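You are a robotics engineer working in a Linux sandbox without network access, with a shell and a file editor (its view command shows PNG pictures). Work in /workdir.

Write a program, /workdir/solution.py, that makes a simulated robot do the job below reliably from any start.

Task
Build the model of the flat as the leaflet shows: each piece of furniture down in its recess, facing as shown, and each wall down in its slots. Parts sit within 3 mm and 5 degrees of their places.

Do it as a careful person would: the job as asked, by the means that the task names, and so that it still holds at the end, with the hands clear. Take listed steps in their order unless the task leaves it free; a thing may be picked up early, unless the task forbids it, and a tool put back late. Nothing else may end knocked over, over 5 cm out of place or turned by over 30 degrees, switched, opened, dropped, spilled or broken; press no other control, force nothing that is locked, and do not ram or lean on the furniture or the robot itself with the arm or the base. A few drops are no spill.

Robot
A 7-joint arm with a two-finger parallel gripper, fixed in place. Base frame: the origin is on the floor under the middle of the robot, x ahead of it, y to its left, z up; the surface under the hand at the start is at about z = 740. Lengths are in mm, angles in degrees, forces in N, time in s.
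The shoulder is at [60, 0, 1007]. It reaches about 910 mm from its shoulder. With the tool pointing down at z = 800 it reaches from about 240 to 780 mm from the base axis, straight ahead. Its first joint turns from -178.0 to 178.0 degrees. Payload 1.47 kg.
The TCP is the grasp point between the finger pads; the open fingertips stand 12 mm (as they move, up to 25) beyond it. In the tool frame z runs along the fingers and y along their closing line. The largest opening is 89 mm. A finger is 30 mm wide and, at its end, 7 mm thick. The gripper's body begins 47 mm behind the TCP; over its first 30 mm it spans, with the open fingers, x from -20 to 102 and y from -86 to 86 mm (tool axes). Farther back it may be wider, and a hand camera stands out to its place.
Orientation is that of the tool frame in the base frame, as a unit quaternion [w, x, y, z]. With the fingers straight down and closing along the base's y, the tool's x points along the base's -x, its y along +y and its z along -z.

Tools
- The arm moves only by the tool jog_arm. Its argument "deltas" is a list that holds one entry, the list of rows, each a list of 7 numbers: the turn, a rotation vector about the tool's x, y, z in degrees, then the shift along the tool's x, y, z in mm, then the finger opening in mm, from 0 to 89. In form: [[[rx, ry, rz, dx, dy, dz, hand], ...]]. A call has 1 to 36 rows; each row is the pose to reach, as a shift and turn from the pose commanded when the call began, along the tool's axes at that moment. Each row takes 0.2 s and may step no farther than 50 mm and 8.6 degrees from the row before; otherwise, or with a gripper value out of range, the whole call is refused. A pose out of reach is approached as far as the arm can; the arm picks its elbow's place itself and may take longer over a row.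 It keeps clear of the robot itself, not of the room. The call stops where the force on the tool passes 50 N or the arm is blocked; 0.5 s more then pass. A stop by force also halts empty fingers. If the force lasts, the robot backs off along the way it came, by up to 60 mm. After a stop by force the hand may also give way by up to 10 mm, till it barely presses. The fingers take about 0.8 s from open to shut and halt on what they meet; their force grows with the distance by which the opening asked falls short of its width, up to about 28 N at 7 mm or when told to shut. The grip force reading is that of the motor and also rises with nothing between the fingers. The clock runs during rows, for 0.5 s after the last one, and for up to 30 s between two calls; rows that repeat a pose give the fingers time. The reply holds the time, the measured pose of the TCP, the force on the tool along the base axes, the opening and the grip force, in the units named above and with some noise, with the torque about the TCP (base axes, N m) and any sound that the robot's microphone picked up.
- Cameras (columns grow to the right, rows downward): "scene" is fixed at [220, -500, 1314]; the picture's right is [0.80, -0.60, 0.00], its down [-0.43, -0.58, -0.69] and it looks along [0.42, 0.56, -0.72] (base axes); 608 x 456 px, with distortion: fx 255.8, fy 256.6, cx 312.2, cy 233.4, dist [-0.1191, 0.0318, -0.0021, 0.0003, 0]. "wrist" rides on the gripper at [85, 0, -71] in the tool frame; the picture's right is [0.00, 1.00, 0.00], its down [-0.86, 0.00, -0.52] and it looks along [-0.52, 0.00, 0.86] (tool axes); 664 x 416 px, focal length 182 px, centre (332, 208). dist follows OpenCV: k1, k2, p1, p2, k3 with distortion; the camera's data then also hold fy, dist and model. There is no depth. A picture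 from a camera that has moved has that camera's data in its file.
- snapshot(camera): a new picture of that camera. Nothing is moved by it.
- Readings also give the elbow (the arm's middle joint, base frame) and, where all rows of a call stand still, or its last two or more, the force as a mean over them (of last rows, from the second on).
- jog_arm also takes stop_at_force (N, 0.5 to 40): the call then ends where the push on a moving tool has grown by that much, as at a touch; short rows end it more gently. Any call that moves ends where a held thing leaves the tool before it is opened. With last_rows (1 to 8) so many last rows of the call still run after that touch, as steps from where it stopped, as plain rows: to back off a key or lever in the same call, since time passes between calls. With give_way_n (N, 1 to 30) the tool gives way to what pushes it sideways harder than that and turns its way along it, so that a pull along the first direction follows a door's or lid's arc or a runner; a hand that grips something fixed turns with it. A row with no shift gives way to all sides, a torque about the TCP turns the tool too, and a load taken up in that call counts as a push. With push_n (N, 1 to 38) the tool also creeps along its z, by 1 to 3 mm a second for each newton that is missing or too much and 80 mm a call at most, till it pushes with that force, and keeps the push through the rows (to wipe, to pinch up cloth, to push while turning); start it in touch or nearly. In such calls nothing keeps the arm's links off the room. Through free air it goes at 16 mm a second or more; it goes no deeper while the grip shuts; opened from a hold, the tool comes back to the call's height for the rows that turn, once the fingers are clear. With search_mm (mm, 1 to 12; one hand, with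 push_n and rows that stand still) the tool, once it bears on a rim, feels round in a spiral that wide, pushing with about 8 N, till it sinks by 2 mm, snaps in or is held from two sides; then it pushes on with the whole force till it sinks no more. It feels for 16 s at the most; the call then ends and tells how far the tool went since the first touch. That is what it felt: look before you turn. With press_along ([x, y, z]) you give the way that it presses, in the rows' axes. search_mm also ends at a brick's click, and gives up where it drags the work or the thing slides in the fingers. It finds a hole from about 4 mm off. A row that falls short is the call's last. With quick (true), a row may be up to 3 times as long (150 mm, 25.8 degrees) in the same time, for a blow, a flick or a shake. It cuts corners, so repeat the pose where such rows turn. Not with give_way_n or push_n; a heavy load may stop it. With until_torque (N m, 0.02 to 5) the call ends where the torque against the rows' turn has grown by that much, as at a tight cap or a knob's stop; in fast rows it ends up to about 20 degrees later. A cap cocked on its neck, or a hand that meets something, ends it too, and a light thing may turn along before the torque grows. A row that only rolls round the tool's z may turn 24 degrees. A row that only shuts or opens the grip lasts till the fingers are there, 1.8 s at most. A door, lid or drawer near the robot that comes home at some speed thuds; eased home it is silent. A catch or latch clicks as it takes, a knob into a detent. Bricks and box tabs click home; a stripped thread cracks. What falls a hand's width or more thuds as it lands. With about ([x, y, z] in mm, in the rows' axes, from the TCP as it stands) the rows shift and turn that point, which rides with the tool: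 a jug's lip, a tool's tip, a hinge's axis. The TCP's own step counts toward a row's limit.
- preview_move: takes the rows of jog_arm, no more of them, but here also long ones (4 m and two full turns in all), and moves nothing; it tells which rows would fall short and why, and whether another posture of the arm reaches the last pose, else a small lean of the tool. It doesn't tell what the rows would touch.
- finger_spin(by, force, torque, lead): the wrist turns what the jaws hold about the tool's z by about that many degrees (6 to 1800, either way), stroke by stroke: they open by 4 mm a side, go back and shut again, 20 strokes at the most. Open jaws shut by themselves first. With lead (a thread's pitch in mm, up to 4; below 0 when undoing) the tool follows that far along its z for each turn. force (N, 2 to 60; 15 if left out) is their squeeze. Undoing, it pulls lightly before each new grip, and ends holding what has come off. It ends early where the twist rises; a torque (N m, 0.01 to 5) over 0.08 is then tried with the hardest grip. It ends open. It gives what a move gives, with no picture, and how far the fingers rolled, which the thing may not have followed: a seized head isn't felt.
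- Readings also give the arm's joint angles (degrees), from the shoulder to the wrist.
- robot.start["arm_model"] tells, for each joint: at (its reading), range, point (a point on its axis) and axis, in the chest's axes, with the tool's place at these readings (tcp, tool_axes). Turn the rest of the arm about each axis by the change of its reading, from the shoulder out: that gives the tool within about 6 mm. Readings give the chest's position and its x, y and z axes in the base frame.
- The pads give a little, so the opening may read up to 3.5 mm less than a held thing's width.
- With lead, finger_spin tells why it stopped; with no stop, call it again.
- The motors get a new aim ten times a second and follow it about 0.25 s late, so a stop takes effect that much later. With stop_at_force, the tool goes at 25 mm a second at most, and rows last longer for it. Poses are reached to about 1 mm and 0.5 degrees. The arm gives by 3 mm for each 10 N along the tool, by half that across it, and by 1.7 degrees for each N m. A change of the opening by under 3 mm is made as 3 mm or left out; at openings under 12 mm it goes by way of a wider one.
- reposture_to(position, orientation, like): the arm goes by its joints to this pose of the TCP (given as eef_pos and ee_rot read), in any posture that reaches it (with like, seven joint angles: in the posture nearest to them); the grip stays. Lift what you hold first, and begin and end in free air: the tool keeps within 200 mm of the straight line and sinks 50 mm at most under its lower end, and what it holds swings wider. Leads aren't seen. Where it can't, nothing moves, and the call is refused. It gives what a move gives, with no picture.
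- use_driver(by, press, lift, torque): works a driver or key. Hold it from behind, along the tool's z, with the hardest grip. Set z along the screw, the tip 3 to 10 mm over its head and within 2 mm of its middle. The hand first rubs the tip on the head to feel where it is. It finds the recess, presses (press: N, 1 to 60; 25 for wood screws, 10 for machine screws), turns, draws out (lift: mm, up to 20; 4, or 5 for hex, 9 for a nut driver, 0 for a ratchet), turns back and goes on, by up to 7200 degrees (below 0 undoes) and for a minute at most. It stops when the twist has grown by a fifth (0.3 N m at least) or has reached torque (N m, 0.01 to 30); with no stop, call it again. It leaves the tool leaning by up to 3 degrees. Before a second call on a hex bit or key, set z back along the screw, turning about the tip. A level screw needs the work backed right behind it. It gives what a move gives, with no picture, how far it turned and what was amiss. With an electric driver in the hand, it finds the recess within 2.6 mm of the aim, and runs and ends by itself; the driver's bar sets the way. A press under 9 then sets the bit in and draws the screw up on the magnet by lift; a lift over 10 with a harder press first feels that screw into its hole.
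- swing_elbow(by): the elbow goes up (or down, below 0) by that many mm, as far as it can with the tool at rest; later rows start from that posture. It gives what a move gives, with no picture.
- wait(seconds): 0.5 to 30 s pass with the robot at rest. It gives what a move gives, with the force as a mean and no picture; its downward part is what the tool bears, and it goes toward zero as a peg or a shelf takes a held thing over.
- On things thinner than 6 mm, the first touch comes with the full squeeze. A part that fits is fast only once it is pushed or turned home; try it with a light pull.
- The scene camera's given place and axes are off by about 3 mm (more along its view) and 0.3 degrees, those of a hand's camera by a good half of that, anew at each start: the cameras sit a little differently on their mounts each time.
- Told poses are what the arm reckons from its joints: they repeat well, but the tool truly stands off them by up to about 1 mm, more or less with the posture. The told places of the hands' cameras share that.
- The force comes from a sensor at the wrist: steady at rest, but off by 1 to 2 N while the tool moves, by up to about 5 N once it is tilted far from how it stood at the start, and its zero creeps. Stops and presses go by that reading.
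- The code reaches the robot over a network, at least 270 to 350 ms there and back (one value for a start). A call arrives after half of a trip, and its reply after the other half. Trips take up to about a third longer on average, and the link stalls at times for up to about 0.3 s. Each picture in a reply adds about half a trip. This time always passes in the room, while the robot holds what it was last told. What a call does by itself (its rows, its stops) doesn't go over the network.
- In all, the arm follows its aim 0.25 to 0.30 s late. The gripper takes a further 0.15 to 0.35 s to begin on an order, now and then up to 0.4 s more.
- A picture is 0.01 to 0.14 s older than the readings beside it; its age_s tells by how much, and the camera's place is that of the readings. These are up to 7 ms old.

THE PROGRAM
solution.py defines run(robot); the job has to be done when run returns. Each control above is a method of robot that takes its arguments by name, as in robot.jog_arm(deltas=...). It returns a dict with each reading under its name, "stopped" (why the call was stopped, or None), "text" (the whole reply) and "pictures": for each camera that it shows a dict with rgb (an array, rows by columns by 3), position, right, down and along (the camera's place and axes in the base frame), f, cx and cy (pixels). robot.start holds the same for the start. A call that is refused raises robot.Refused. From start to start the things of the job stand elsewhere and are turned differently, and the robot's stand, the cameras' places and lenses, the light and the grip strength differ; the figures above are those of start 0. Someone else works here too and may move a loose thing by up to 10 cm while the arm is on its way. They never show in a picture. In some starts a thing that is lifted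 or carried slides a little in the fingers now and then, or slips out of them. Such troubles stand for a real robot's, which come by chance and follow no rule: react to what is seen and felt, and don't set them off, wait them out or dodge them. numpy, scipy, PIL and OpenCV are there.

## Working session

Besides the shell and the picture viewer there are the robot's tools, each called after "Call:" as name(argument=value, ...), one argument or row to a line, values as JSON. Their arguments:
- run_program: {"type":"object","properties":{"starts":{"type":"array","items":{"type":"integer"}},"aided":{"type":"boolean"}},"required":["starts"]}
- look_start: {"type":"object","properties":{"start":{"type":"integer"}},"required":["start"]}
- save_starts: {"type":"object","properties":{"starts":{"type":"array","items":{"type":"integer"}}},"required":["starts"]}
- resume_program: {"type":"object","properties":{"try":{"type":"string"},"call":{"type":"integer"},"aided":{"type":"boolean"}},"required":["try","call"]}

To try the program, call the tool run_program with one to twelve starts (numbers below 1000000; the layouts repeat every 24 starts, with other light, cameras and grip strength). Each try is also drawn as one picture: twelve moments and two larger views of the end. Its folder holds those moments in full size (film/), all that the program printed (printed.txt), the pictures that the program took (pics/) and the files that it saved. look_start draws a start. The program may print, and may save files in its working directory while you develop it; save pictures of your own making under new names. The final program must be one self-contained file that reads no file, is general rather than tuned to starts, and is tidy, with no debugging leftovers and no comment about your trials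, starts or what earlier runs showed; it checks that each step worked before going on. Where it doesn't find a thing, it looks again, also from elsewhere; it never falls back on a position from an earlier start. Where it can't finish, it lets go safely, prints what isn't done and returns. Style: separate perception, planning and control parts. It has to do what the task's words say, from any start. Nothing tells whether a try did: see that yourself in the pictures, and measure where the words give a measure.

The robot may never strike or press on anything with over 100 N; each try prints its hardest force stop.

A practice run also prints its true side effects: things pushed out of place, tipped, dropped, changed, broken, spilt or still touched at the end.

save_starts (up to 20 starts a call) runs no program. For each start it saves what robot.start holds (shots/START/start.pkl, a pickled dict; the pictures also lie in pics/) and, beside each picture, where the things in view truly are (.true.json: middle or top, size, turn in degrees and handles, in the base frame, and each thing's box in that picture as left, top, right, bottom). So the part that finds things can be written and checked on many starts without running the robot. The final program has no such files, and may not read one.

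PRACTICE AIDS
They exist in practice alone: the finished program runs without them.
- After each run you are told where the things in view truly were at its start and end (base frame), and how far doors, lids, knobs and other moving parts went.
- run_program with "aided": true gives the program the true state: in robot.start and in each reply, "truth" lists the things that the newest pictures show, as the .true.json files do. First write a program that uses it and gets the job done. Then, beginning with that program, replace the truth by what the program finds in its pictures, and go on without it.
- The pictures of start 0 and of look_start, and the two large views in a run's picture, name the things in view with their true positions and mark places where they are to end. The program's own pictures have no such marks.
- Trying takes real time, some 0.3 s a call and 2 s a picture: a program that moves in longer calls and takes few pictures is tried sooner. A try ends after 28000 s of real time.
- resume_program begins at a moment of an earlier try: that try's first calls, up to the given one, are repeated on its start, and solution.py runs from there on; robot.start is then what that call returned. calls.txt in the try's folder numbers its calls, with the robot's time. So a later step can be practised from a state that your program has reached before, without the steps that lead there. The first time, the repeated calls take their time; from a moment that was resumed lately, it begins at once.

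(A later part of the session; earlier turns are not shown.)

```bash
cd /workdir && cat src/g_job.py
```

```text
# ======================================================================================
# The job: getting about and looking
# ======================================================================================

SURFACE_HEIGHT = 740.0
SURVEY_SPOTS = [(-330, 0), (90, 200), (290, 130), (480, 130), (480, -100), (290, -100), (100, -150)]
FURTHER_SPOTS = [(400, 330), (-500, -100), (-500, 150), (-330, 300), (-100, -170), (-80, 190), (560, 20), (380, 20)]


class Scout:
    """Moves the hand about the table and keeps the scene up to date."""

    def __init__(self, arm):
        self.arm, self.scene, self.tone, self.hold = arm, None, None, None
        self.faced, self.fallen, self.searches = set(), set(), Counter()

    def load(self):
        """What the hand carries, in the tool's frame."""
        return Boxes() if self.hold is None else self.hold.part.shape.blocks.at(self.hold.pose)

    def travel(self, goal, more=Boxes()):
        """Tells whether there was a way to the goal."""
        arm = self.arm
        legs = route(arm.aim, arm.joints, goal, hand_boxes(arm.opening) + self.load(), self.scene.obstacles() + more)
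        for straight, pose in legs or []:
            if not (arm.go(pose) if straight else arm.reposture(pose)):
                raise Trouble(f"the arm stopped on its way: {arm.stopped}")
        return legs is not None

    def look(self):
        view = self.arm.look()
        self.tone = balance(view, self.tone)
        return view

    def look_at(self, points, distance, wish, *without):
        """A view of the points, or None where there is no place to look from."""
        unsure = self.scene.unsure()
        for tool in itertools.islice(lookouts(points, distance, self.scene, wish, self.arm.joints, *without), 8):
            if self.travel(tool, unsure):
                return self.look()
        return None

    def look_down_on(self, spots, distance=290):
        """Views of these places on the table, or of what stands there."""
        views = [self.look_at(carry(self.scene.table, [[x, y, 0]]), distance, from_above)
                 or self.look_at(carry(self.scene.table, [[x, y, 95]]), distance - 70, from_above) for x, y in spots]
        return [view for view in views if view is not None]

    def look_round(self, point, *without):
        """Near views of a point from three sides."""
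        wishes = [from_side((self.scene.table @ turn(z=yaw))[:3, 0], 35) for yaw in (30, 150, 270)]
        views = [self.look_at(point[None], 170, wish, *without) for wish in wishes]
        return [view for view in views if view is not None]

    def find_the_plate(self):
        height = SURFACE_HEIGHT - TABLE_TOP
        for camera, swing in [("scene", 0), ("wrist", 0), ("scene", 50), ("wrist", -50), ("wrist", -50)]:
            if swing:
                self.arm.reposture(turn(z=swing) @ self.arm.aim)
            view = self.arm.look(camera)
            match, plate = find_plate(view, height)
            if match > 0.65:
                self.tone = table_tone(view, plate)
                balance(view, self.tone)
                self.scene = Scene(plate, plate, find_leaflet([view], plate))
                return
        raise Trouble("the plate isn't to be seen")

    def feel_the_plate(self):
        """The height of the plate's top, from a touch with the shut fingers."""
        spot = carry(self.scene.plate, [-30, 0, tip_reach(0)])
        tool = tool_pose(spot, np.degrees(np.arctan2(spot[1], spot[0])))
        self.arm.set_opening(0)
        height = None
        if self.travel(raised(tool, 70)):
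            if self.arm.lower(raised(tool, 12)) and not self.arm.lower(raised(tool, -12), 1.5, 3):
                height = self.arm.pose[2, 3] - tip_reach(0)
            self.arm.go(raised(tool, 70))
        self.arm.set_opening(WIDEST)
        return height

    def calibrate(self):
        """Looks at the plate from all round, for its pose and for the camera's on the hand."""
        scene, views = self.scene, []
        for yaw, slant, distance in [(180, 25, 270), (250, 30, 230), (290, 10, 280), (0, 25, 260), (90, 10, 230)]:
            wish = from_side((scene.plate @ turn(z=yaw))[:3, 0], slant)
            views.append(self.look_at(scene.plate[None, :3, 3], distance, wish))
        views = [view for view in views if view is not None]
        self.tone = np.median([table_tone(view, scene.plate) for view in views], axis=0)
        for view in views:
            self.tone = balance(view, self.tone)
        scene.plate = fit_pose(PLATE, scene.plate, views, [0.01, 0.01, 3, 8, 8, 0.01], windows=(8, 6, 4, 2)).pose
        scene.leaflet = find_leaflet(views, scene.plate)
        fits = [(view, fit_pose(PLATE, scene.plate, [view], [1, 1, 1, 5, 5, 5])) for view in views]
        fits = [(view, fit) for view, fit in fits if fit.count > 200 and fit.share > 0.7]
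        if len(fits) < 2:
            raise Trouble("the plate doesn't look as the leaflet shows")
        height = self.feel_the_plate()
        self.arm.mount, scene.plate = calibrate_mount(
            [view for view, _ in fits], [inverse(view.pose) @ fit.pose for view, fit in fits], height)
        log("mount", untwist(self.arm.mount), len(fits), "felt", height, "plate", untwist(scene.plate)[2:], "leaflet", untwist(inverse(scene.plate) @ scene.leaflet)[2:5])
        scene.table = scene.plate
        for view in views:
            view.pose = view.told @ self.arm.mount
        scene.flooring = see_flooring(views, scene.plate)
        return views

    def survey(self):
        self.find_the_plate()
        scene, views = self.scene, self.calibrate()
        for spots in (SURVEY_SPOTS, FURTHER_SPOTS):
            if len(scene.loose) < len(PARTS):
                views += self.look_down_on(spots)
                if scene.rack is None:
                    self.note_the_rack(views)
                spot(FURNITURE, views, scene, WHOLE_TABLE)
        scene.surveyed = True
        log("missing", [p.name for p in PARTS if p not in scene.loose])

    def note_the_rack(self, views):
        """Finds the rack, and which wall stands where in it."""
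        scene = self.scene
        sighting = find_rack(views, scene, WHOLE_TABLE, RACK_ROWS)
        if sighting is None or sighting.score < 0.55:
            return
        scene.rack = sighting.pose
        sides = [self.look_at(carry(scene.rack, [[0, 30 * side, 100]]), 220, from_side(side * scene.rack[:3, 1], 25))
                 for side in (1, -1)]
        scene.racked = sort_walls(WALLS, scene.rack, RACK_ROWS, views + [view for view in sides if view])
        for part, place in scene.racked.items():
            scene.note(part, scene.rack @ place)
        log("walls", [(p.name[:5], *np.round(untwist(scene.racked[p])[[2, 4]]).tolist()) for p in WALLS])

    def find_the_rack_again(self, views, area):
        scene = self.scene
        rows = [(part.shape.size[0], scene.racked[part][1, 3]) for part in scene.in_rack()]
        sighting = find_rack(views, scene, area, rows) if rows else None
        if sighting is None or sighting.score < 0.6:
            return
        there, here = (examine_rack(pose, rows, views, scene).score for pose in (sighting.pose, scene.rack))
        if there > here + 0.1:
            rack = sighting.pose
            if rack[:3, 0] @ scene.rack[:3, 0] < 0:
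                rack = rack @ shift(y=2 * np.mean(rows, axis=0)[1]) @ turn(z=180)
            for part in scene.in_rack():
                (scene.note if part in scene.loose else scene.lose)(part, rack @ scene.racked[part])
            scene.rack = rack

    def find_in_rack(self, part, views):
        """Tells whether a wall stands in its row of the rack."""
        scene = self.scene
        sighting = examine_row(part.shape, scene.rack @ scene.racked[part], views, scene.screens(part))
        log("  in rack", untwist(inverse(scene.rack @ scene.racked[part]) @ sighting.pose), sighting.edges, sighting.colours)
        if sighting.edges > 0.55 and sighting.colours > 0.7:
            scene.note(part, sighting.pose)
        return part in scene.loose

    def find_fallen(self, part, views, area):
        """Looks for a part that may lie anyhow, and makes sure of it from nearby."""
        scene = self.scene
        for point in Evidence(part, views, scene).places(area, 2):
            scene.lose(part, shift(*point) @ shift(*-part.shape.hull.centres[0]))
            near = sorted(views, key=lambda view: np.linalg.norm(view.eye - point))[:2] + self.look_round(point + 10 * UP)
            sighting = spot_fallen(part, point, near, scene)
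            if sighting.edges > 0.55 and sighting.colours > 0.35:
                scene.note(part, sighting.pose)
                for other, pose in scene.poses().items():
                    if other in scene.seated and other.shape.hull.at(pose).gap(part.shape.hull.at(sighting.pose)) < 20:
                        self.confirm(other, near)
                return

    def seek(self, part):
        """Looks for a part: round where it was last seen, then all over the table."""
        scene, views = self.scene, []
        x, y, _ = carry(inverse(scene.table), scene.lost.get(part, scene.plate)[:3, 3])
        self.faced.discard(part)
        self.searches[part] += 1
        for spots, area in [([(x - 50, y + 30), (x + 50, y - 50)], (x - 220, x + 220, y - 220, y + 220)),
                            ([(0, 0)] + SURVEY_SPOTS, WHOLE_TABLE), (FURTHER_SPOTS, WHOLE_TABLE)]:
            views += self.look_down_on(spots, 250)
            if not views:
                continue
            if part.is_wall and scene.rack is None:
                self.note_the_rack(views)
            elif part.is_wall:
                if not self.find_in_rack(part, views):
                    self.find_the_rack_again(views, area)
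                    self.find_in_rack(part, views)
            else:
                if part not in self.fallen:
                    spot([part], views, scene, area)
                if part not in scene.loose and (part in self.fallen or area is WHOLE_TABLE):
                    self.fallen.add(part)
                    self.find_fallen(part, views, area)
            if part in scene.loose:
                log("  found again", part.name, untwist(scene.loose[part]))
                del self.searches[part]
                return
        raise Trouble(f"the {part.name} isn't to be found")

    def sight(self, part, views):
        """Fits a loose part to fresh views, of which the last has to show it."""
        scene = self.scene
        pose, screens = scene.loose[part], scene.screens(part)
        if part.is_wall:
            sighting = examine(part.shape, pose, views, screens, STANDING, (10, 6, 4, 2, 1.5))
        elif scene.on_table(part, pose):
            sighting = examine(part.shape, pose, views[-1:], screens)
        else:
            sighting = examine(part.shape, pose, views, screens, NEARLY)
        log("  sight", untwist(inverse(scene.loose[part]) @ sighting.pose), sighting.edges, sighting.colours)
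        if sighting.merit < 0.3 and sighting.edges < 0.7:
            scene.lose(part, pose)
            raise Trouble(f"the {part.name} isn't where it was")
        if len(views) > 1 and not (part.is_wall or part.handles or len(part.turns) > 1):
            same, other = (examine(part.shape, spun(part.shape, sighting.pose, yaw), views, screens) for yaw in (0, 180))
            log("  ways", same.score, other.score)
            sighting = other if other.score > same.score + 0.03 else sighting
        moved = displacement(part.shape, scene.loose[part], sighting.pose)
        scene.note(part, sighting.pose)
        if moved > 10:
            raise Trouble(f"the {part.name} isn't quite where it was")

    def check_surroundings(self, view):
        scene = self.scene
        gone = [part for part in FURNITURE if part in scene.loose and has_gone(part, scene, view)]
        for part in gone:
            scene.lose(part, scene.loose[part])
        if gone:
            raise Trouble(f"the {gone[0].name} has been moved")

    def confirm(self, part, views):
        """Whether the views show a part still seated. If not, the scene is put right."""
        scene = self.scene
        seat = scene.plate @ scene.seated[part]
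        sighting, down = examine_seat(part, seat, views, scene)
        if not down and sighting.pixels > 200:
            views = views + self.look_round(carry(seat, part.shape.size[2] * UP), part)
            sighting, down = examine_seat(part, seat, views, scene)
        if down or sighting.pixels <= 200:
            return True
        if sighting.merit > 0.45:
            scene.note(part, sighting.pose)
        else:
            scene.lose(part, sighting.pose)
            self.fallen.add(part)
        return False

    def check_facing(self, part):
        """Tells the front of a plain cabinet, and which end is up, by its handles."""
        scene, (end, front, top), height = self.scene, part.shape.high, part.handles[0][1]
        plain = []
        for side in (-1, 1):
            pose = scene.loose[part]
            face = carry(pose, [[x, side * (front + 1), z] for x in (-end, end) for z in (height - 28, height + 8)])
            view = self.look_at(face, 170, squarely_from(side * pose[:3, 1]), part)
            if view is None:
                continue
            self.sight(part, [view])
            shown = handles_show(part, scene.loose[part], view, scene.screens(part))
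            log("  handles", side, shown)
            if shown is not None and shown[0] > 5:
                over = abs(shown[1] - (top - height)) < abs(shown[1] - height) and part in self.fallen
                pose = spun(part.shape, scene.loose[part], 180 * (side > 0))
                scene.note(part, pose @ shift(z=top) @ turn(y=180) if over else pose)
                self.faced.add(part)
                return
            if shown is not None and shown[0] < 3.5:
                plain.append(side)
        if len(plain) == 1 and part not in self.fallen:
            scene.note(part, spun(part.shape, scene.loose[part], 180 * (plain[0] < 0)))
            self.faced.add(part)


# ======================================================================================
# The job: handling the parts
# ======================================================================================

ATTEMPTS, SEARCHES = 12, 3
HOVER = 8.0
NUDGES = [(0, 0), (0, 0), (1.5, 0), (-1.5, 0), (0, 1.2), (0, -1.2), (3, 0), (-3, 0)]


class Builder(Scout):
    """Takes the parts one by one and seats them."""

    def __init__(self, arm):
        super().__init__(arm)
        self.move, self.origin, self.setbacks, self.give_ups = None, None, 0, Counter()

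    def reach_for(self, move):
        """Brings the open fingers round the part. Gives the views from the way there."""
        arm, scene, part = self.arm, self.scene, move.part
        high = first_look(move, scene.loose[part], scene.plate[2, 3] + 125)
        if high is None or not self.travel(high, scene.unsure()):
            self.blame(move, f"there is no way to the {part.name}")
        views = [self.look()]
        self.check_surroundings(views[0])
        self.sight(part, views)
        arm.ask = move.opening
        hover = move.hover(scene.loose[part], move.opening)
        if not (self.travel(hover) if part.is_wall else arm.lower(hover)):
            self.blame(move, f"the hand met something over the {part.name}")
        arm.set_opening(move.opening)
        views.append(self.look())
        self.check_surroundings(views[1])
        self.sight(part, views)
        if not arm.lower(scene.loose[part] @ move.approach):
            self.blame(move, f"the hand met something at the {part.name}")
        return views

    def blame(self, move, message):
        """Gives up a way of taking hold. The part is looked for anew, and another way preferred."""
        scene, part = self.scene, move.part
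        scene.lose(part, {**scene.lost, **scene.loose}[part])
        scene.mishaps.append(scene.lost[part] @ move.approach)
        raise Trouble(message)

    def pick(self, move):
        arm, scene, part = self.arm, self.scene, move.part
        views = self.reach_for(move)
        arm.set_opening(move.width - 9)
        log("  grip", arm.opening, "of", move.width, arm.force, "tilt", 180 - lean(arm.pose), move.grip[:3, 3])
        self.origin, screens = scene.loose[part], scene.screens(part)
        if part in scene.in_rack() and lean(self.origin) < 1:
            scene.racked[part] = inverse(scene.rack) @ self.origin
        scene.lose(part, self.origin)
        if not -4 < arm.opening - move.width < 2.5 + 0.5 * move.skew:
            self.blame(move, f"the fingers missed the {part.name}")
        if move.skew > 1:
            stood = inverse(arm.pose) @ self.origin
            arm.follow(line(arm.aim, raised(arm.aim, 15), 5) + [raised(arm.aim, 15)] * 3)
            view = self.look()
            in_hand = turned_pose(part, [stood, squared(stood, part)], view, screens)
        else:
            view = self.look()
            in_hand = squared(inverse(view.tool) @ gripped_pose(part, self.origin, views + [view], screens), part)
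        scene.forget(part)
        self.hold, self.move, self.setbacks = Hold(part, in_hand, arm.opening, view, screens), move, 0
        if not arm.go(raised(arm.aim, 45), step=12):
            raise Trouble(f"lifting the {part.name} failed: {arm.stopped}")
        self.check_hold()

    def withdraw(self):
        """Opens a little, rises clear of everything and opens wide."""
        arm, things = self.arm, self.scene.obstacles()
        if arm.ask < arm.opening - 3:
            arm.set_opening(arm.opening + 7)
        self.hold = None
        rise = next((up for up in range(0, 150, 10) if min(
            hand_boxes(opening).at(raised(arm.aim, up)).gap(things, 25) for opening in (arm.opening, WIDEST)) > 20), 150)
        if rise:
            arm.go(raised(arm.aim, rise), step=15)
        arm.set_opening(WIDEST)

    def check_hold(self):
        """A view, in which the held part has been seen in the fingers."""
        view = self.look()
        if not self.hold.update(view, self.scene.screens()):
            self.setbacks += 1
            raise Trouble(f"the {self.hold.part.name} doesn't sit well in the fingers")
        return view

    def take_aim(self):
        """The plate's pose as the hand's camera sees it from here."""
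        view, scene = self.check_hold(), self.scene
        plate = locate_plate([view], scene, self.load().at(view.tool))
        if plate is None:
            raise Trouble("the plate isn't where it was")
        scene.plate = level(plate, scene.plate[2, 3])
        return plate

    def insert(self, seat, depth):
        """Lowers the held part into this pose, giving way to the rim. Tells whether it got in."""
        arm, tool = self.arm, seat @ inverse(self.hold.pose)

        def height():
            return (arm.pose - tool)[2, 3]

        arm.follow(line(arm.aim, raised(tool, depth + HOVER), 3) + [raised(tool, depth + HOVER)] * 2)
        hanging, give = arm.force, np.zeros(3)
        for _ in range(5):
            arm.lower(shift(*give) @ raised(tool, -4), 1.3, 5)
            touch = height()
            log("  insert", round(touch, 1), untwist(inverse(seat) @ arm.pose @ self.hold.pose), arm.force - hanging)
            if touch < 1.2:
                return True
            arm.follow([shift(*give) @ raised(tool, touch - 2)] * 4)
            push = (arm.force - hanging) * [1, 1, 0]
            log("  press", round(height(), 1), arm.force - hanging)
            if touch - height() < 0.7 and (np.linalg.norm(push) < 1 or height() < depth - 3.5):
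                break
            give = np.clip(give + np.clip(push / 4, -0.7, 0.7), -1.5, 1.5)
            arm.follow([shift(*give) @ raised(tool, height() + 0.3)] * 2)
        if height() < depth - 3.5:
            return True
        arm.go(raised(arm.aim, HOVER + max(0, depth - height())), step=3)
        return False

    def feel_way_in(self, find_seat, depth):
        """Tries the seat, and then places a little to each side of it."""
        for along, across in NUDGES:
            seat, sideways = find_seat(), unit(self.arm.aim[:3, 1] * [1, 1, 0])
            if self.insert(shift(*(along * np.cross(sideways, UP) + across * sideways)) @ seat, depth):
                return
        raise Trouble(f"the {self.hold.part.name} doesn't go in")

    def seat(self):
        arm, scene, part, seat = self.arm, self.scene, self.move.part, self.move.seat
        side, height = way_in(part, seat, scene)

        def above(plate, up):
            return plate @ shift(*side, part.depth + up) @ seat @ inverse(self.hold.pose)

        if not self.travel(above(scene.plate, height)):
            raise Trouble(f"there is no way to the {part.name}'s place")
        plate = self.take_aim()
        if not (arm.go(above(plate, height)) and arm.lower(above(plate, HOVER))):
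            raise Trouble(f"the {part.name} met something on its way down")
        self.feel_way_in(lambda: self.take_aim() @ seat, part.depth)
        scene.seated[part] = seat
        self.withdraw()
        self.check_seat(part)

    def check_seat(self, part):
        scene, seat = self.scene, self.scene.plate @ self.scene.seated[part]
        if part.is_wall:
            outward = seat[:3, 1] * np.sign((seat - scene.plate)[:3, 3] @ seat[:3, 1])
            view = self.look_at(carry(seat, [[0, 0, 85]]), 220, either_side(outward, 35), part)
        else:
            view = self.look()
        if view is not None and not self.confirm(part, [view]):
            raise Trouble(f"the {part.name} isn't down in its place")

    def put_down(self, goal):
        arm, scene, part = self.arm, self.scene, self.hold.part
        if not self.travel(raised(goal @ inverse(self.hold.pose), 45)):
            raise Trouble(f"there is no way to put the {part.name} down")
        view = self.look()
        self.hold.update(view, scene.screens())
        if self.setbacks < 2:
            self.check_surroundings(view)
        tool = goal @ inverse(self.hold.pose)
        arm.go(raised(tool, 45))
        if arm.lower(raised(tool, 6)):
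            arm.lower(raised(tool, -6), 1.5)
        log("  put down", untwist(inverse(goal) @ arm.pose @ self.hold.pose))
        scene.note(part, goal)
        self.withdraw()

    def put_in_rack(self):
        """Lowers the held wall into its row, however it hangs, and lets it settle between the pads."""
        arm, scene, part = self.arm, self.scene, self.hold.part
        place = scene.rack @ scene.racked[part]
        tool, height = place @ inverse(self.hold.pose), 70
        if not self.travel(raised(tool, height)):
            raise Trouble("there is no way to the rack")
        for across in (0, 1.2, -1.2, 2.4, -2.4, 0):
            arm.go(raised(tool @ shift(y=across), height + 3), step=3)
            arm.lower(raised(tool @ shift(y=across), -3), 3)
            height = (arm.pose - tool)[2, 3]
            log("  rack", across, round(height, 1), arm.force)
            if height < RACK_DEPTH - 4:
                break
        arm.set_opening(self.move.width + 6)
        self.hold = None
        scene.lose(part, place)
        self.withdraw()

    def put_back(self):
        if self.hold.part.is_wall:
            self.put_in_rack()
        else:
            self.put_down(self.origin)

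    def step(self, part):
        """Does the next thing that brings this part nearer to its seat."""
        scene = self.scene
        if self.hold is None:
            for other in [other for other in scene.lost if other is not part and not self.searches[other]]:
                self.attempt(self.seek, other)
            if part not in scene.loose:
                self.seek(part)
            if part.handles and part not in self.faced and lean(scene.loose[part]) < 3:
                self.check_facing(part)
            ready = part.is_wall or lean(scene.loose[part]) < 3 and (part in self.faced or not part.handles)
            move = plan_next(part, scene, ready)
            if move is None:
                self.give_ups[part] += 1
                scene.lose(part, scene.loose[part])
                raise Trouble(f"the {part.name} can't be reached")
            log("  move", move.part.name, "seat" if move.seat is not None else "aside", round(move.cost, 1))
            self.pick(move)
        if self.setbacks >= 2:
            self.put_back()
        elif self.move.seat is None:
            self.put_down(self.move.goal)
        else:
            self.seat()

    def recover(self):
        """After a step that failed: gets the hand clear, and finds out whether it still holds."""
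        arm, scene = self.arm, self.scene
        if self.hold is not None:
            arm.rest(4)
            if arm.opening > min(self.hold.opening, self.move.width) - 3:
                self.setbacks += 1
                underside = self.load().at(arm.aim).corners()[:, 2].min()
                arm.go(raised(arm.aim, max(0, scene.plate[2, 3] + 30 - underside)), step=12)
                return
            scene.lose(self.hold.part, arm.pose @ self.hold.pose)
            self.fallen.add(self.hold.part)
        self.withdraw()

    def let_go(self):
        """Sets down what the hand still holds, where it was taken from or else where it is."""
        if self.hold is not None:
            self.setbacks = 2
            self.attempt(self.put_back)
        if self.hold is not None:
            self.attempt(self.arm.lower, raised(self.arm.aim, -250))
            self.scene.lose(self.hold.part, self.arm.pose @ self.hold.pose)
            self.attempt(self.withdraw)

    def attempt(self, action, *arguments):
        """Tells whether the action went through."""
        try:
            action(*arguments)
            return True
        except (Trouble, self.arm.robot.Refused, ValueError) as trouble:
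            log("TROUBLE", trouble if isinstance(trouble, Trouble) else __import__("traceback").format_exc())
            return False

    def install(self, part):
        for _ in range(ATTEMPTS):
            if part in self.scene.seated or self.searches[part] + self.give_ups[part] >= SEARCHES:
                break
            log(part.name)
            if not self.attempt(self.step, part) and not self.attempt(self.recover):
                self.attempt(self.recover)
        self.let_go()

    def inspect(self, parts):
        """Looks at the model from all round, for parts that aren't down in their places."""
        scene, centre = self.scene, carry(self.scene.plate, [[0, 0, 90]])
        wishes = [from_side((scene.plate @ turn(z=yaw))[:3, 0], 30) for yaw in (215, 325)] + [from_above]
        views = [view for view in (self.look_at(centre, 240, wish) for wish in wishes) if view is not None]
        for part in parts:
            if views and part in scene.seated:
                log(part.name)
                self.confirm(part, views)

    def build(self):
        self.survey()
        for parts in (FURNITURE, WALLS):
            for _ in range(2):
                for part in parts:
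                    self.install(part)
                self.attempt(self.inspect, parts)
                if all(part in self.scene.seated for part in parts):
                    break


def run(robot):
    builder = Builder(Arm(robot))
    builder.attempt(builder.build)
    builder.let_go()
    left = [part.name for part in PARTS if builder.scene is None or part not in builder.scene.seated]
    print("Not in place: " + ", ".join(left) if left else "The flat is built.")
```

```bash
cd /workdir && cat src/e_planning.py
```

```text
# ======================================================================================
# Planning: reach and routes
# ======================================================================================

SHOULDER = np.array([60.0, 0.0, 1007.0])
UPPER_ARM, FOREARM, HAND = np.array([52.5, 0, 293]), np.array([-77.5, 0, 342.5]), np.array([-76, 0, 247])


def tool_pose(position, bearing, tilt=0.0):
    """The hand pointing down with its camera toward `bearing`, then tilted so that the
    fingers point that way too."""
    return shift(*position) @ turn(z=bearing) @ turn(x=180) @ turn(y=tilt)


def tool_at(joints):
    a, b, c, d, e, f, g = joints
    return (shift(*SHOULDER) @ turn(z=a) @ turn(y=b) @ turn(z=c) @ shift(*UPPER_ARM) @ turn(y=d)
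            @ shift(*FOREARM) @ turn(z=e) @ turn(y=f) @ shift(*HAND) @ turn(z=g + 180))


def posture(tool, spare=6.0):
    """The joint angles for this pose with the elbow up, or None where it is out of reach."""
    upper, fore = np.linalg.norm(UPPER_ARM), np.linalg.norm(FOREARM)
    along = tool[:3, 2]
    flange = tool[:3, 3] - HAND[2] * along - SHOULDER
    forward = flange
    for _ in range(4):
        wrist = flange + HAND[0] * unit(forward - (forward @ along) * along)
        span, azimuth = np.linalg.norm(wrist), np.arctan2(wrist[1], wrist[0])
        at_shoulder, at_elbow = np.arccos(np.clip(
            [(upper ** 2 + span ** 2 - fore ** 2) / (2 * upper * span),
             (upper ** 2 + fore ** 2 - span ** 2) / (2 * upper * fore)], -1, 1))
        shoulder = np.arccos(wrist[2] / span) - at_shoulder - np.arcsin(UPPER_ARM[0] / upper)
        elbow = np.pi - at_elbow + np.arcsin(UPPER_ARM[0] / upper) - np.arcsin(FOREARM[0] / fore)
        forward = np.r_[np.sin(shoulder + elbow) * np.array([np.cos(azimuth), np.sin(azimuth)]),
                        np.cos(shoulder + elbow)]
    azimuth, shoulder, elbow = np.degrees([azimuth, shoulder, elbow])
    hand = (turn(y=-shoulder - elbow) @ turn(z=-azimuth) @ tool)[:3, :3]
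    swivel, bend, roll = np.degrees([np.arctan2(hand[1, 2], hand[0, 2]), np.arccos(np.clip(hand[2, 2], -1, 1)),
                                     np.arctan2(hand[2, 1], -hand[2, 0])])
    if span > upper + fore - spare or np.hypot(*wrist[:2]) < 90 or elbow > 172 or bend < 12 or abs(swivel) > 110:
        return None
    return np.array([azimuth, shoulder, 0.0, elbow, swivel, bend, wrap(roll + 180)])


def strain(joints):
    """A cost for postures near the arm's limits."""
    return max(0, abs(joints[6]) - 155) / 8 + max(0, 50 - joints[3]) / 15 + max(0, 25 - joints[5]) / 10


def line(start, goal, step=45.0, swing=8.0):
    """Poses from start to goal, straight and evenly spaced."""
    distance, angle = apart(start, goal)
    count = max(1, int(np.ceil(max(distance / step, angle / swing))))
    return [between(start, goal, (k + 1) / count) for k in range(count)]


def keeps_clear(poses, body, obstacles, margin):
    """Whether the body keeps the margin all the way, or near the ends what those allow."""
    first, last = (body.at(pose).gap(obstacles, margin) - 0.5 for pose in (poses[0], poses[-1]))
    for pose in poses[1:-1]:
        need = min(margin, *(gap + 0.2 * sum(apart(pose, end)) * (margin > 10)
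                             for gap, end in [(first, poses[0]), (last, poses[-1])]))
        if body.at(pose).gap(obstacles, margin + 1) < need:
            return False
    return True


def slide_is_clear(start, goal, body, obstacles):
    poses = [start] + line(start, goal, 12, 4)
    return (keeps_clear(poses, body, obstacles, 6)
            and all(posture(pose, 2) is not None for pose in poses[3::3]))


def swing_is_clear(first, last, body, obstacles):
    """The same for a move by the joints, from one posture to another."""
    count = int(np.abs(last - first) @ [3, 3, 1, 2, 1, 1, 1] / 10) + 3
    return keeps_clear([tool_at(joints) for joints in np.linspace(first, last, count)], body, obstacles, 22)


def perch(pose, height):
    """The pose lifted to a height, and drawn toward the arm as far as reach asks."""
    pose = raised(pose, max(0, height - pose[2, 3]))
    inward = unit((SHOULDER - pose[:3, 3]) * [1, 1, 0])
    for distance in range(0, 200, 20):
        drawn = shift(*(distance * inward)) @ pose
        if posture(drawn) is not None:
            return drawn
    return None


def route(start, joints, goal, body, obstacles):
    """Legs from start to goal, each (straight, pose); the others go by the joints."""
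    distance, angle = apart(start, goal)
    if distance < 130 and angle < 25 and slide_is_clear(start, goal, body, obstacles):
        return [(True, goal)]
    low = min(start[2, 3], goal[2, 3])
    for via_hub, height in itertools.product((False, True), low + np.array([0, 40, 80, 120, 160, 210, 270])):
        first, last = perch(start, height), perch(goal, height)
        if first is None or last is None:
            continue
        moved = [apart(a, b)[0] > 1 for a, b in [(start, first), (last, goal)]]
        stops = [posture(first) if moved[0] else joints, posture(last)]
        if via_hub:
            azimuth, roll = np.mean(stops, axis=0)[[0, 6]]
            stops.insert(1, np.array([azimuth, -22, 0, 125, 0, 77, roll]))
        if (all(swing_is_clear(a, b, body, obstacles) for a, b in zip(stops, stops[1:]))
                and slide_is_clear(start, first, body, obstacles) and slide_is_clear(last, goal, body, obstacles)):
            return ([(True, first)] * moved[0] + [(False, tool_at(stops[1]))] * via_hub + [(False, last)]
                    + [(True, goal)] * moved[1])
    return None


# ======================================================================================
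# Planning: places to look from
# ======================================================================================

def lookouts(points, distance, scene, wish, joints, *without):
    """Hand poses from which the points are seen, the best first.

    `wish` gives a cost for the direction from their middle to the camera.
    """
    point, options = points.mean(0), []
    for bearing, tilt, off, farther in itertools.product(
            range(0, 360, 15), range(-20, 51, 10), (19, 5), (1, 1.25, 1.6)):
        ahead = CAMERA[:3, 3] + distance * farther * turn(y=-off)[:3, 2]
        tool = tool_pose(point, bearing, tilt) @ shift(*-ahead)
        toward = unit(carry(tool, CAMERA[:3, 3]) - point)
        options.append((wish(toward) + 3 * (farther - 1) + abs(tilt) / 60 + (off < 19) / 4, tool))
    ranked = []
    for cost, tool in sorted(options, key=lambda option: option[0]):
        if len(ranked) > 150 or cost == np.inf:
            break
        angles = posture(tool, 10)
        if angles is not None:
            ranked.append((cost + strain(angles) + abs(angles[6] - joints[6]) / 400, tool))
    obstacles, screens, hand = scene.obstacles() + scene.unsure(), scene.screens(*without), hand_boxes(WIDEST)
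    for _, tool in sorted(ranked, key=lambda option: option[0]):
        if (hand.at(tool).gap(obstacles, 30) > 22
                and not screens.hide(points, carry(tool, CAMERA[:3, 3])).any()):
            yield tool


def from_above(toward):
    return 4 * (1 - toward[2])


def from_side(direction, slant):
    """The wish to look from this level direction, slanting by this much from the vertical."""
    best = np.sin(np.radians(slant)) * unit(direction) + np.cos(np.radians(slant)) * UP
    return lambda toward: 4 * np.linalg.norm(toward - best)


def either_side(direction, slant):
    near, far = from_side(direction, slant), from_side(-direction, slant)
    return lambda toward: min(near(toward), far(toward) + 0.5)


def squarely_from(direction):
    """The wish to see an upright face well, or not at all."""
    wish = from_side(direction, 50)
    return lambda toward: wish(toward) if toward @ direction > 0.42 else np.inf


# ======================================================================================
# Planning: grasps and goals
# ======================================================================================

@dataclass
class Move:
    """How to take a part and where to put it.

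    `grip` is the tool's pose in the part's frame. A far part is taken with the hand askew, in
    the pose `approach`, and turns into the grip as the fingers shut. The hand comes from the
    direction `way`, which is straight up unless the part leans. The pads end up `width` apart,
    and need `span` to pass the part.
    """
    part: Part
    grip: np.ndarray
    approach: np.ndarray
    way: np.ndarray
    width: float
    span: float
    cost: float
    opening: float = WIDEST
    goal: np.ndarray = None
    seat: np.ndarray = None

    @property
    def skew(self):
        return apart(self.grip, self.approach)[1]

    def hover(self, pose, opening):
        """The tool's pose over the part, from which it comes down."""
        tool = pose @ self.approach
        top = (carry(pose, self.part.shape.hull.corners()) @ self.way).max()
        return shift(*self.way * (top + 10 - (finger_boxes(opening).at(tool).corners() @ self.way).min())) @ tool


GRIP_LIMIT = 82.0
FLAT_WAYS = (np.eye(4), turn(x=90), turn(x=-90), turn(y=90), turn(y=-90), turn(x=180))
# A lean of the hand is a tilt about the closing line, a roll across it and a turn about the vertical.
UPRIGHT_LEANS = [(tilt, 0, 0) for tilt in (0, 10, -10, 20, -20)]
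STEEP_LEANS = [(tilt, 0, 0) for tilt in (0, 15, -15, -25, 30, 40, 50, 65)]
FAR_LEANS = list(itertools.product((0, 20, 35, 50), (0, -8, 8, -15, 15), (0, -25, 25)))


def grip_frames(part, pose):
    """For each line along which the pads may close on the part: a frame under it, with y along
    that line and x level, and the part's size in that frame."""
    up, shape = pose[2, :3], part.shape
    yaws = np.arange(0, 360, 30) + np.degrees(np.arctan2(up[1], up[0])) if part.is_round else range(0, 360, 90)
    for closing in [turn(z=yaw)[:3, 0] for yaw in yaws] + [UP, -UP]:
        if abs(closing @ up) < 0.75:
            frame, along = np.eye(4), unit(np.cross(closing, up))
            frame[:3, :3] = np.c_[along, closing, np.cross(along, closing)]
            corners = shape.hull.corners() @ frame[:3, :3]
            low, high = corners.min(0), corners.max(0)
            size = high - low
            if part.is_round and closing[2] == 0:
                size[1] = shape.size[1]
            yield frame @ shift(*(low + high)[:2] / 2, low[2]), size


def squared(in_hand, part):
    """A part's pose in the hand, once the pads have set its faces square to themselves."""
    across = in_hand[1, :3]
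    across = across * [1, 1, 0] if part.is_round and abs(across[2]) < 0.7 else np.eye(3)[np.abs(across).argmax()] * across
    correction = turn(*np.degrees(np.cross(in_hand[:3, :3] @ unit(across), [0, 1, 0])))
    pivot = np.array([0, 0, 10.0])
    return shift(*pivot) @ correction @ shift(*-pivot) @ in_hand


PAD = np.array(list(itertools.product(spread(-15, 15, 3), [0], spread(-33, 0, 3))))


def pad_contact(shape, tip):
    """How pads with their tips at this pose meet the part: how far apart they are then, how far
    off its middle, on what area both bear, and round which point."""
    points, axis, solid = carry(tip, PAD), np.abs(tip[:3, 1]).argmax(), shape.spans[:len(shape.blocks)]
    under = np.delete((points[:, None] > solid[..., 0]) & (points[:, None] < solid[..., 1]), axis, 2).all(2)
    low, high = np.where(under, solid[:, axis, 0], 1e3).min(1), np.where(under, solid[:, axis, 1], -1e3).max(1)
    both = under.any(1) & (low < low.min() + 0.6) & (high > high.max() - 0.6)
    across = ((low.min() + high.max()) / 2 - shape.hull.centres[0, axis]) * np.sign(tip[axis, 1])
    return high.max() - low.min(), across, 9.0 * both.sum(), points[both].sum(0) / max(1, both.sum())


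def grip_places(part, base, size, tilt, roll, sunk):
    """Where along a grip frame and how high the fingertips may be: `sunk` above the underside at least."""
    length, width, tall = size
    lowest = sunk + 3 + np.abs(np.sin(np.radians([tilt, roll]))) @ [15, width / 2 + 16]
    heights = {max(lowest, tall - depth) for depth in ((30, 20) if part.is_wall else (45, 32, 18))}
    if sunk or roll:
        steps = [step for step in (12, 24, 40, 60, 80, 100) if step <= length / 2 - (30 if part.is_wall else 12)]
    else:
        steps = np.linspace(0, length / 2, 9)[1:]
    balance = carry(inverse(base), part.shape.weight_point)[0] if part.is_wall else 0
    return itertools.product([balance] + [side * step for step in steps for side in (-1, 1)], heights)


def grips(part, pose, leans, sunk):
    """The ways to take a part, the cheapest first. One that is to be `sunk` is taken at its widest."""
    shape, found = part.shape, []
    for (base, size), (tilt, roll, yaw) in itertools.product(grip_frames(part, pose), leans):
        way = (pose @ base)[:3, 2]
        for offset, height in grip_places(part, base, size, tilt, roll, sunk) if size[1] <= GRIP_LIMIT else []:
            tip = base @ tool_pose((offset, 0, height), 0, tilt)
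            width, across, area, middle = pad_contact(shape, tip)
            span, grip = size[1] + 2 * abs(across), tip @ shift(0, across, -tip_reach(width))
            if (area < (170 if sunk else 100) or span > GRIP_LIMIT or sunk and span > width + 1
                    or hand_boxes(width + 6).at(grip).gap(shape.blocks, 2) < 1.5):
                continue
            cost = (abs(tilt) / 12 + abs(roll) / 4 + abs(yaw) / 10 + 6 * (1 - way[2]) + 250 / area
                    + 2.5 * (width > size[0] + 1) + (span - width) / 6
                    + np.linalg.norm(((middle - shape.weight_point) @ base[:3, :3])[:2]) / 15)
            pads = base @ shift(*carry(inverse(base), middle))
            approach = pads @ turn(z=yaw) @ turn(x=roll) @ inverse(pads) @ grip
            found.append(Move(part, grip, approach, way, width, span, cost))
    return sorted(found, key=lambda move: move.cost)


def first_look(move, pose, height):
    """Where the hand looks at a part from before it comes down. A wall's end has to show."""
    tool = move.hover(pose, move.opening)
    if move.part.is_wall:
        tool, end = raised(tool, max(15, height - tool[2, 3])), move.part.shape.high[0]
        along = pose[:3, 0] * np.sign(pose[:3, 0] @ tool[:3, 0])
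        camera = (carry(tool, CAMERA[:3, 3]) - pose[:3, 3]) @ along
        places = [shift(*along * way) @ tool for way in (max(0, end + 10 - camera), 30 - end - camera)]
        tool = next((place for place in places if posture(place) is not None), tool)
    return perch(tool, height)


def approach_cost(tool, start, openings, obstacles, least):
    """The cost of coming straight to this pose from the start, and the best of the openings for it."""
    angles = posture(tool)
    if angles is None or posture(start) is None:
        return np.inf, None
    best, poses = (np.inf, None), [start] + line(start, tool, 20)
    for rank, opening in enumerate(openings):
        hand = hand_boxes(opening)
        gap = min(hand.at(pose).gap(obstacles, 8) for pose in poses)
        if gap >= least:
            best = min(best, (strain(angles) + 0.3 * rank + (8 - gap) / 4, opening))
        if gap >= 8:
            break
    return best


def plan_move(part, scene, goals, leans, sunk=0.0, without=()):
    """The cheapest way to take a loose part to one of the goals, each (cost, pose)."""
    pose, best = scene.loose[part], None
    things, floors = scene.parts(part, *without) + scene.stands().grown(4), scene.floors()
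    for move in grips(part, pose, leans, sunk):
        limit = np.inf if best is None else best.cost
        if move.cost >= limit:
            break
        tool, closed = pose @ move.approach, hand_boxes(move.width)
        if posture(tool) is None or closed.at(tool).gap(floors, 3) < 2:
            continue
        openings = sorted({min(WIDEST, move.span + 0.8 * move.skew + more) for more in (18, 12, 8)}, reverse=True)
        openings = [opening for opening in openings if hand_boxes(opening).at(tool).gap(floors, 3) > 1]
        if not openings or move.skew > 1 and (openings[-1] == WIDEST
                                              or part.shape.hull.at(tool @ inverse(move.grip)).gap(things, 5) < 4):
            continue
        start = raised(tool, 115) if part.is_wall else move.hover(pose, move.width)
        cost, opening = approach_cost(tool, start, openings, things + floors.grown([0, 0, -6]), 2)
        cost += sum(5 * max(0, 1 - sum(apart(tool, mishap)) / 60) for mishap in scene.mishaps)
        for goal_cost, goal in goals:
            if move.cost + cost + goal_cost >= limit:
                break
            end = goal @ move.grip
            if end[2, 2] > -0.4 or closed.at(end).gap(floors, 3) < 2:
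                continue
            last, _ = approach_cost(end, raised(end, 115 if part.is_wall else 45),
                                    [min(WIDEST, move.width + 7)], things, 1.5)
            if move.cost + cost + goal_cost + last < limit:
                limit = move.cost + cost + goal_cost + last
                best = replace(move, cost=limit, opening=opening, goal=goal)
    return best


def plan_install(part, scene, without=()):
    goals = [(0.0, scene.plate @ seat) for seat in part.seats()]
    move = plan_move(part, scene, goals, UPRIGHT_LEANS, part.depth, without)
    return move and replace(move, seat=inverse(scene.plate) @ move.goal)


def way_in(part, seat, scene):
    """How far to the side a part comes down to keep off its neighbours, and from what height."""
    others = scene.parts(part).at(inverse(scene.plate))
    body = part.shape.hull.at(raised(seat, part.depth + 3))
    side = min(itertools.product((0, -2, 2, -4, 4), repeat=2),
               key=lambda xy: 0.1 * np.hypot(*xy) - body.at(shift(*xy)).gap(others, 5))
    height = next(up for up in range(30, 300, 10) if body.at(shift(*side, up)).gap(others, 30) > 22)
    return np.array(side, float), height


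def free_spots(things, scene, near, count=8):
    """Places on the table with room round them, within easy reach and near a pose; each with a cost."""
    probe, spots = Boxes.spanning((-1, 1, -1, 1, 0, 150)), []
    x0, x1, y0, y1 = np.add(TABLE_AREA, [50, -50, 50, -50])
    for x, y in itertools.product(spread(x0, x1, 25), spread(y0, y1, 25)):
        spot = scene.table @ shift(x, y, TABLE_TOP)
        reach = np.hypot(*(spot[:3, 3] - SHOULDER)[:2])
        room = probe.at(spot).gap(things, 90) if 300 < reach < 710 else 0
        if room > 28:
            cost = apart(spot, near)[0] / 200 + max(0, reach - 560) / 40 + max(0, y0 + 50 - y) / 25
            spots.append((cost + (90 - room) / 15, cost, spot))
    chosen = []
    for _, cost, spot in sorted(spots, key=lambda option: option[0]):
        if len(chosen) < count and all(apart(spot, other)[0] > 60 for _, other in chosen):
            chosen.append((cost, spot))
    return chosen


def free_poses(part, scene, rests):
    """Poses on the table in which the part rests clear of everything, each with a cost."""
    things, poses = scene.screens(part), []
    for (cost, spot), yaw, rest in itertools.product(
            free_spots(things, scene, scene.loose[part]), range(0, 360, 30), rests):
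        pose = spot @ turn(z=yaw) @ rest
        room = part.shape.hull.at(pose).gap(things, 50)
        if room > 12 and carry(inverse(scene.table) @ pose, part.shape.hull.corners())[:, 1].min() > TABLE_AREA[2] + 15:
            poses.append((cost + (50 - room) / 12, pose))
    return sorted(poses, key=lambda option: option[0])


def turns_left(shape, pose):
    """How many quarter turns in the hand it takes to stand the shape upright."""
    axis = np.abs(pose[2, :3]).argmax()
    if axis == 2:
        return 0 if pose[2, 2] > 0 else 2
    return 1 if shape.size[1 - axis] <= GRIP_LIMIT else 2


def plan_set_aside(part, scene, without=()):
    """A move to a free place on the table. A part that has fallen over gets nearer to upright if it can."""
    turns = turns_left(part.shape, scene.loose[part])
    for wanted in sorted({max(0, turns - 1), turns}):
        rests = [resting(part.shape, way) for way in FLAT_WAYS if turns_left(part.shape, way) == wanted]
        if part.is_round:
            rests = [rest @ turn(z=yaw) for rest in rests for yaw in range(0, 360, 90)]
        goals = free_poses(part, scene, rests)
        for leans in (STEEP_LEANS, FAR_LEANS):
            move = plan_move(part, scene, goals, leans, without=without)
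            if move:
                return move
    return None


def plan_next(part, scene, ready):
    """The next move toward seating a part: to its seat if it is `ready`, else to a better place,
    else a move that takes a neighbour out of the way."""
    def own_move(without=()):
        move = plan_install(part, scene, without) if ready else None
        return move or (None if part.is_wall else plan_set_aside(part, scene, without))

    move = own_move()
    neighbours = sorted((other for other in scene.loose if other is not part and not other.is_wall),
                        key=lambda other: apart(scene.loose[other], scene.loose[part])[0])
    for count in range(1, min(4, len(neighbours)) + 1):
        if move is None and own_move(neighbours[:count]):
            move = next(filter(None, (plan_set_aside(other, scene) for other in neighbours[count - 1::-1])), None)
    return move
```

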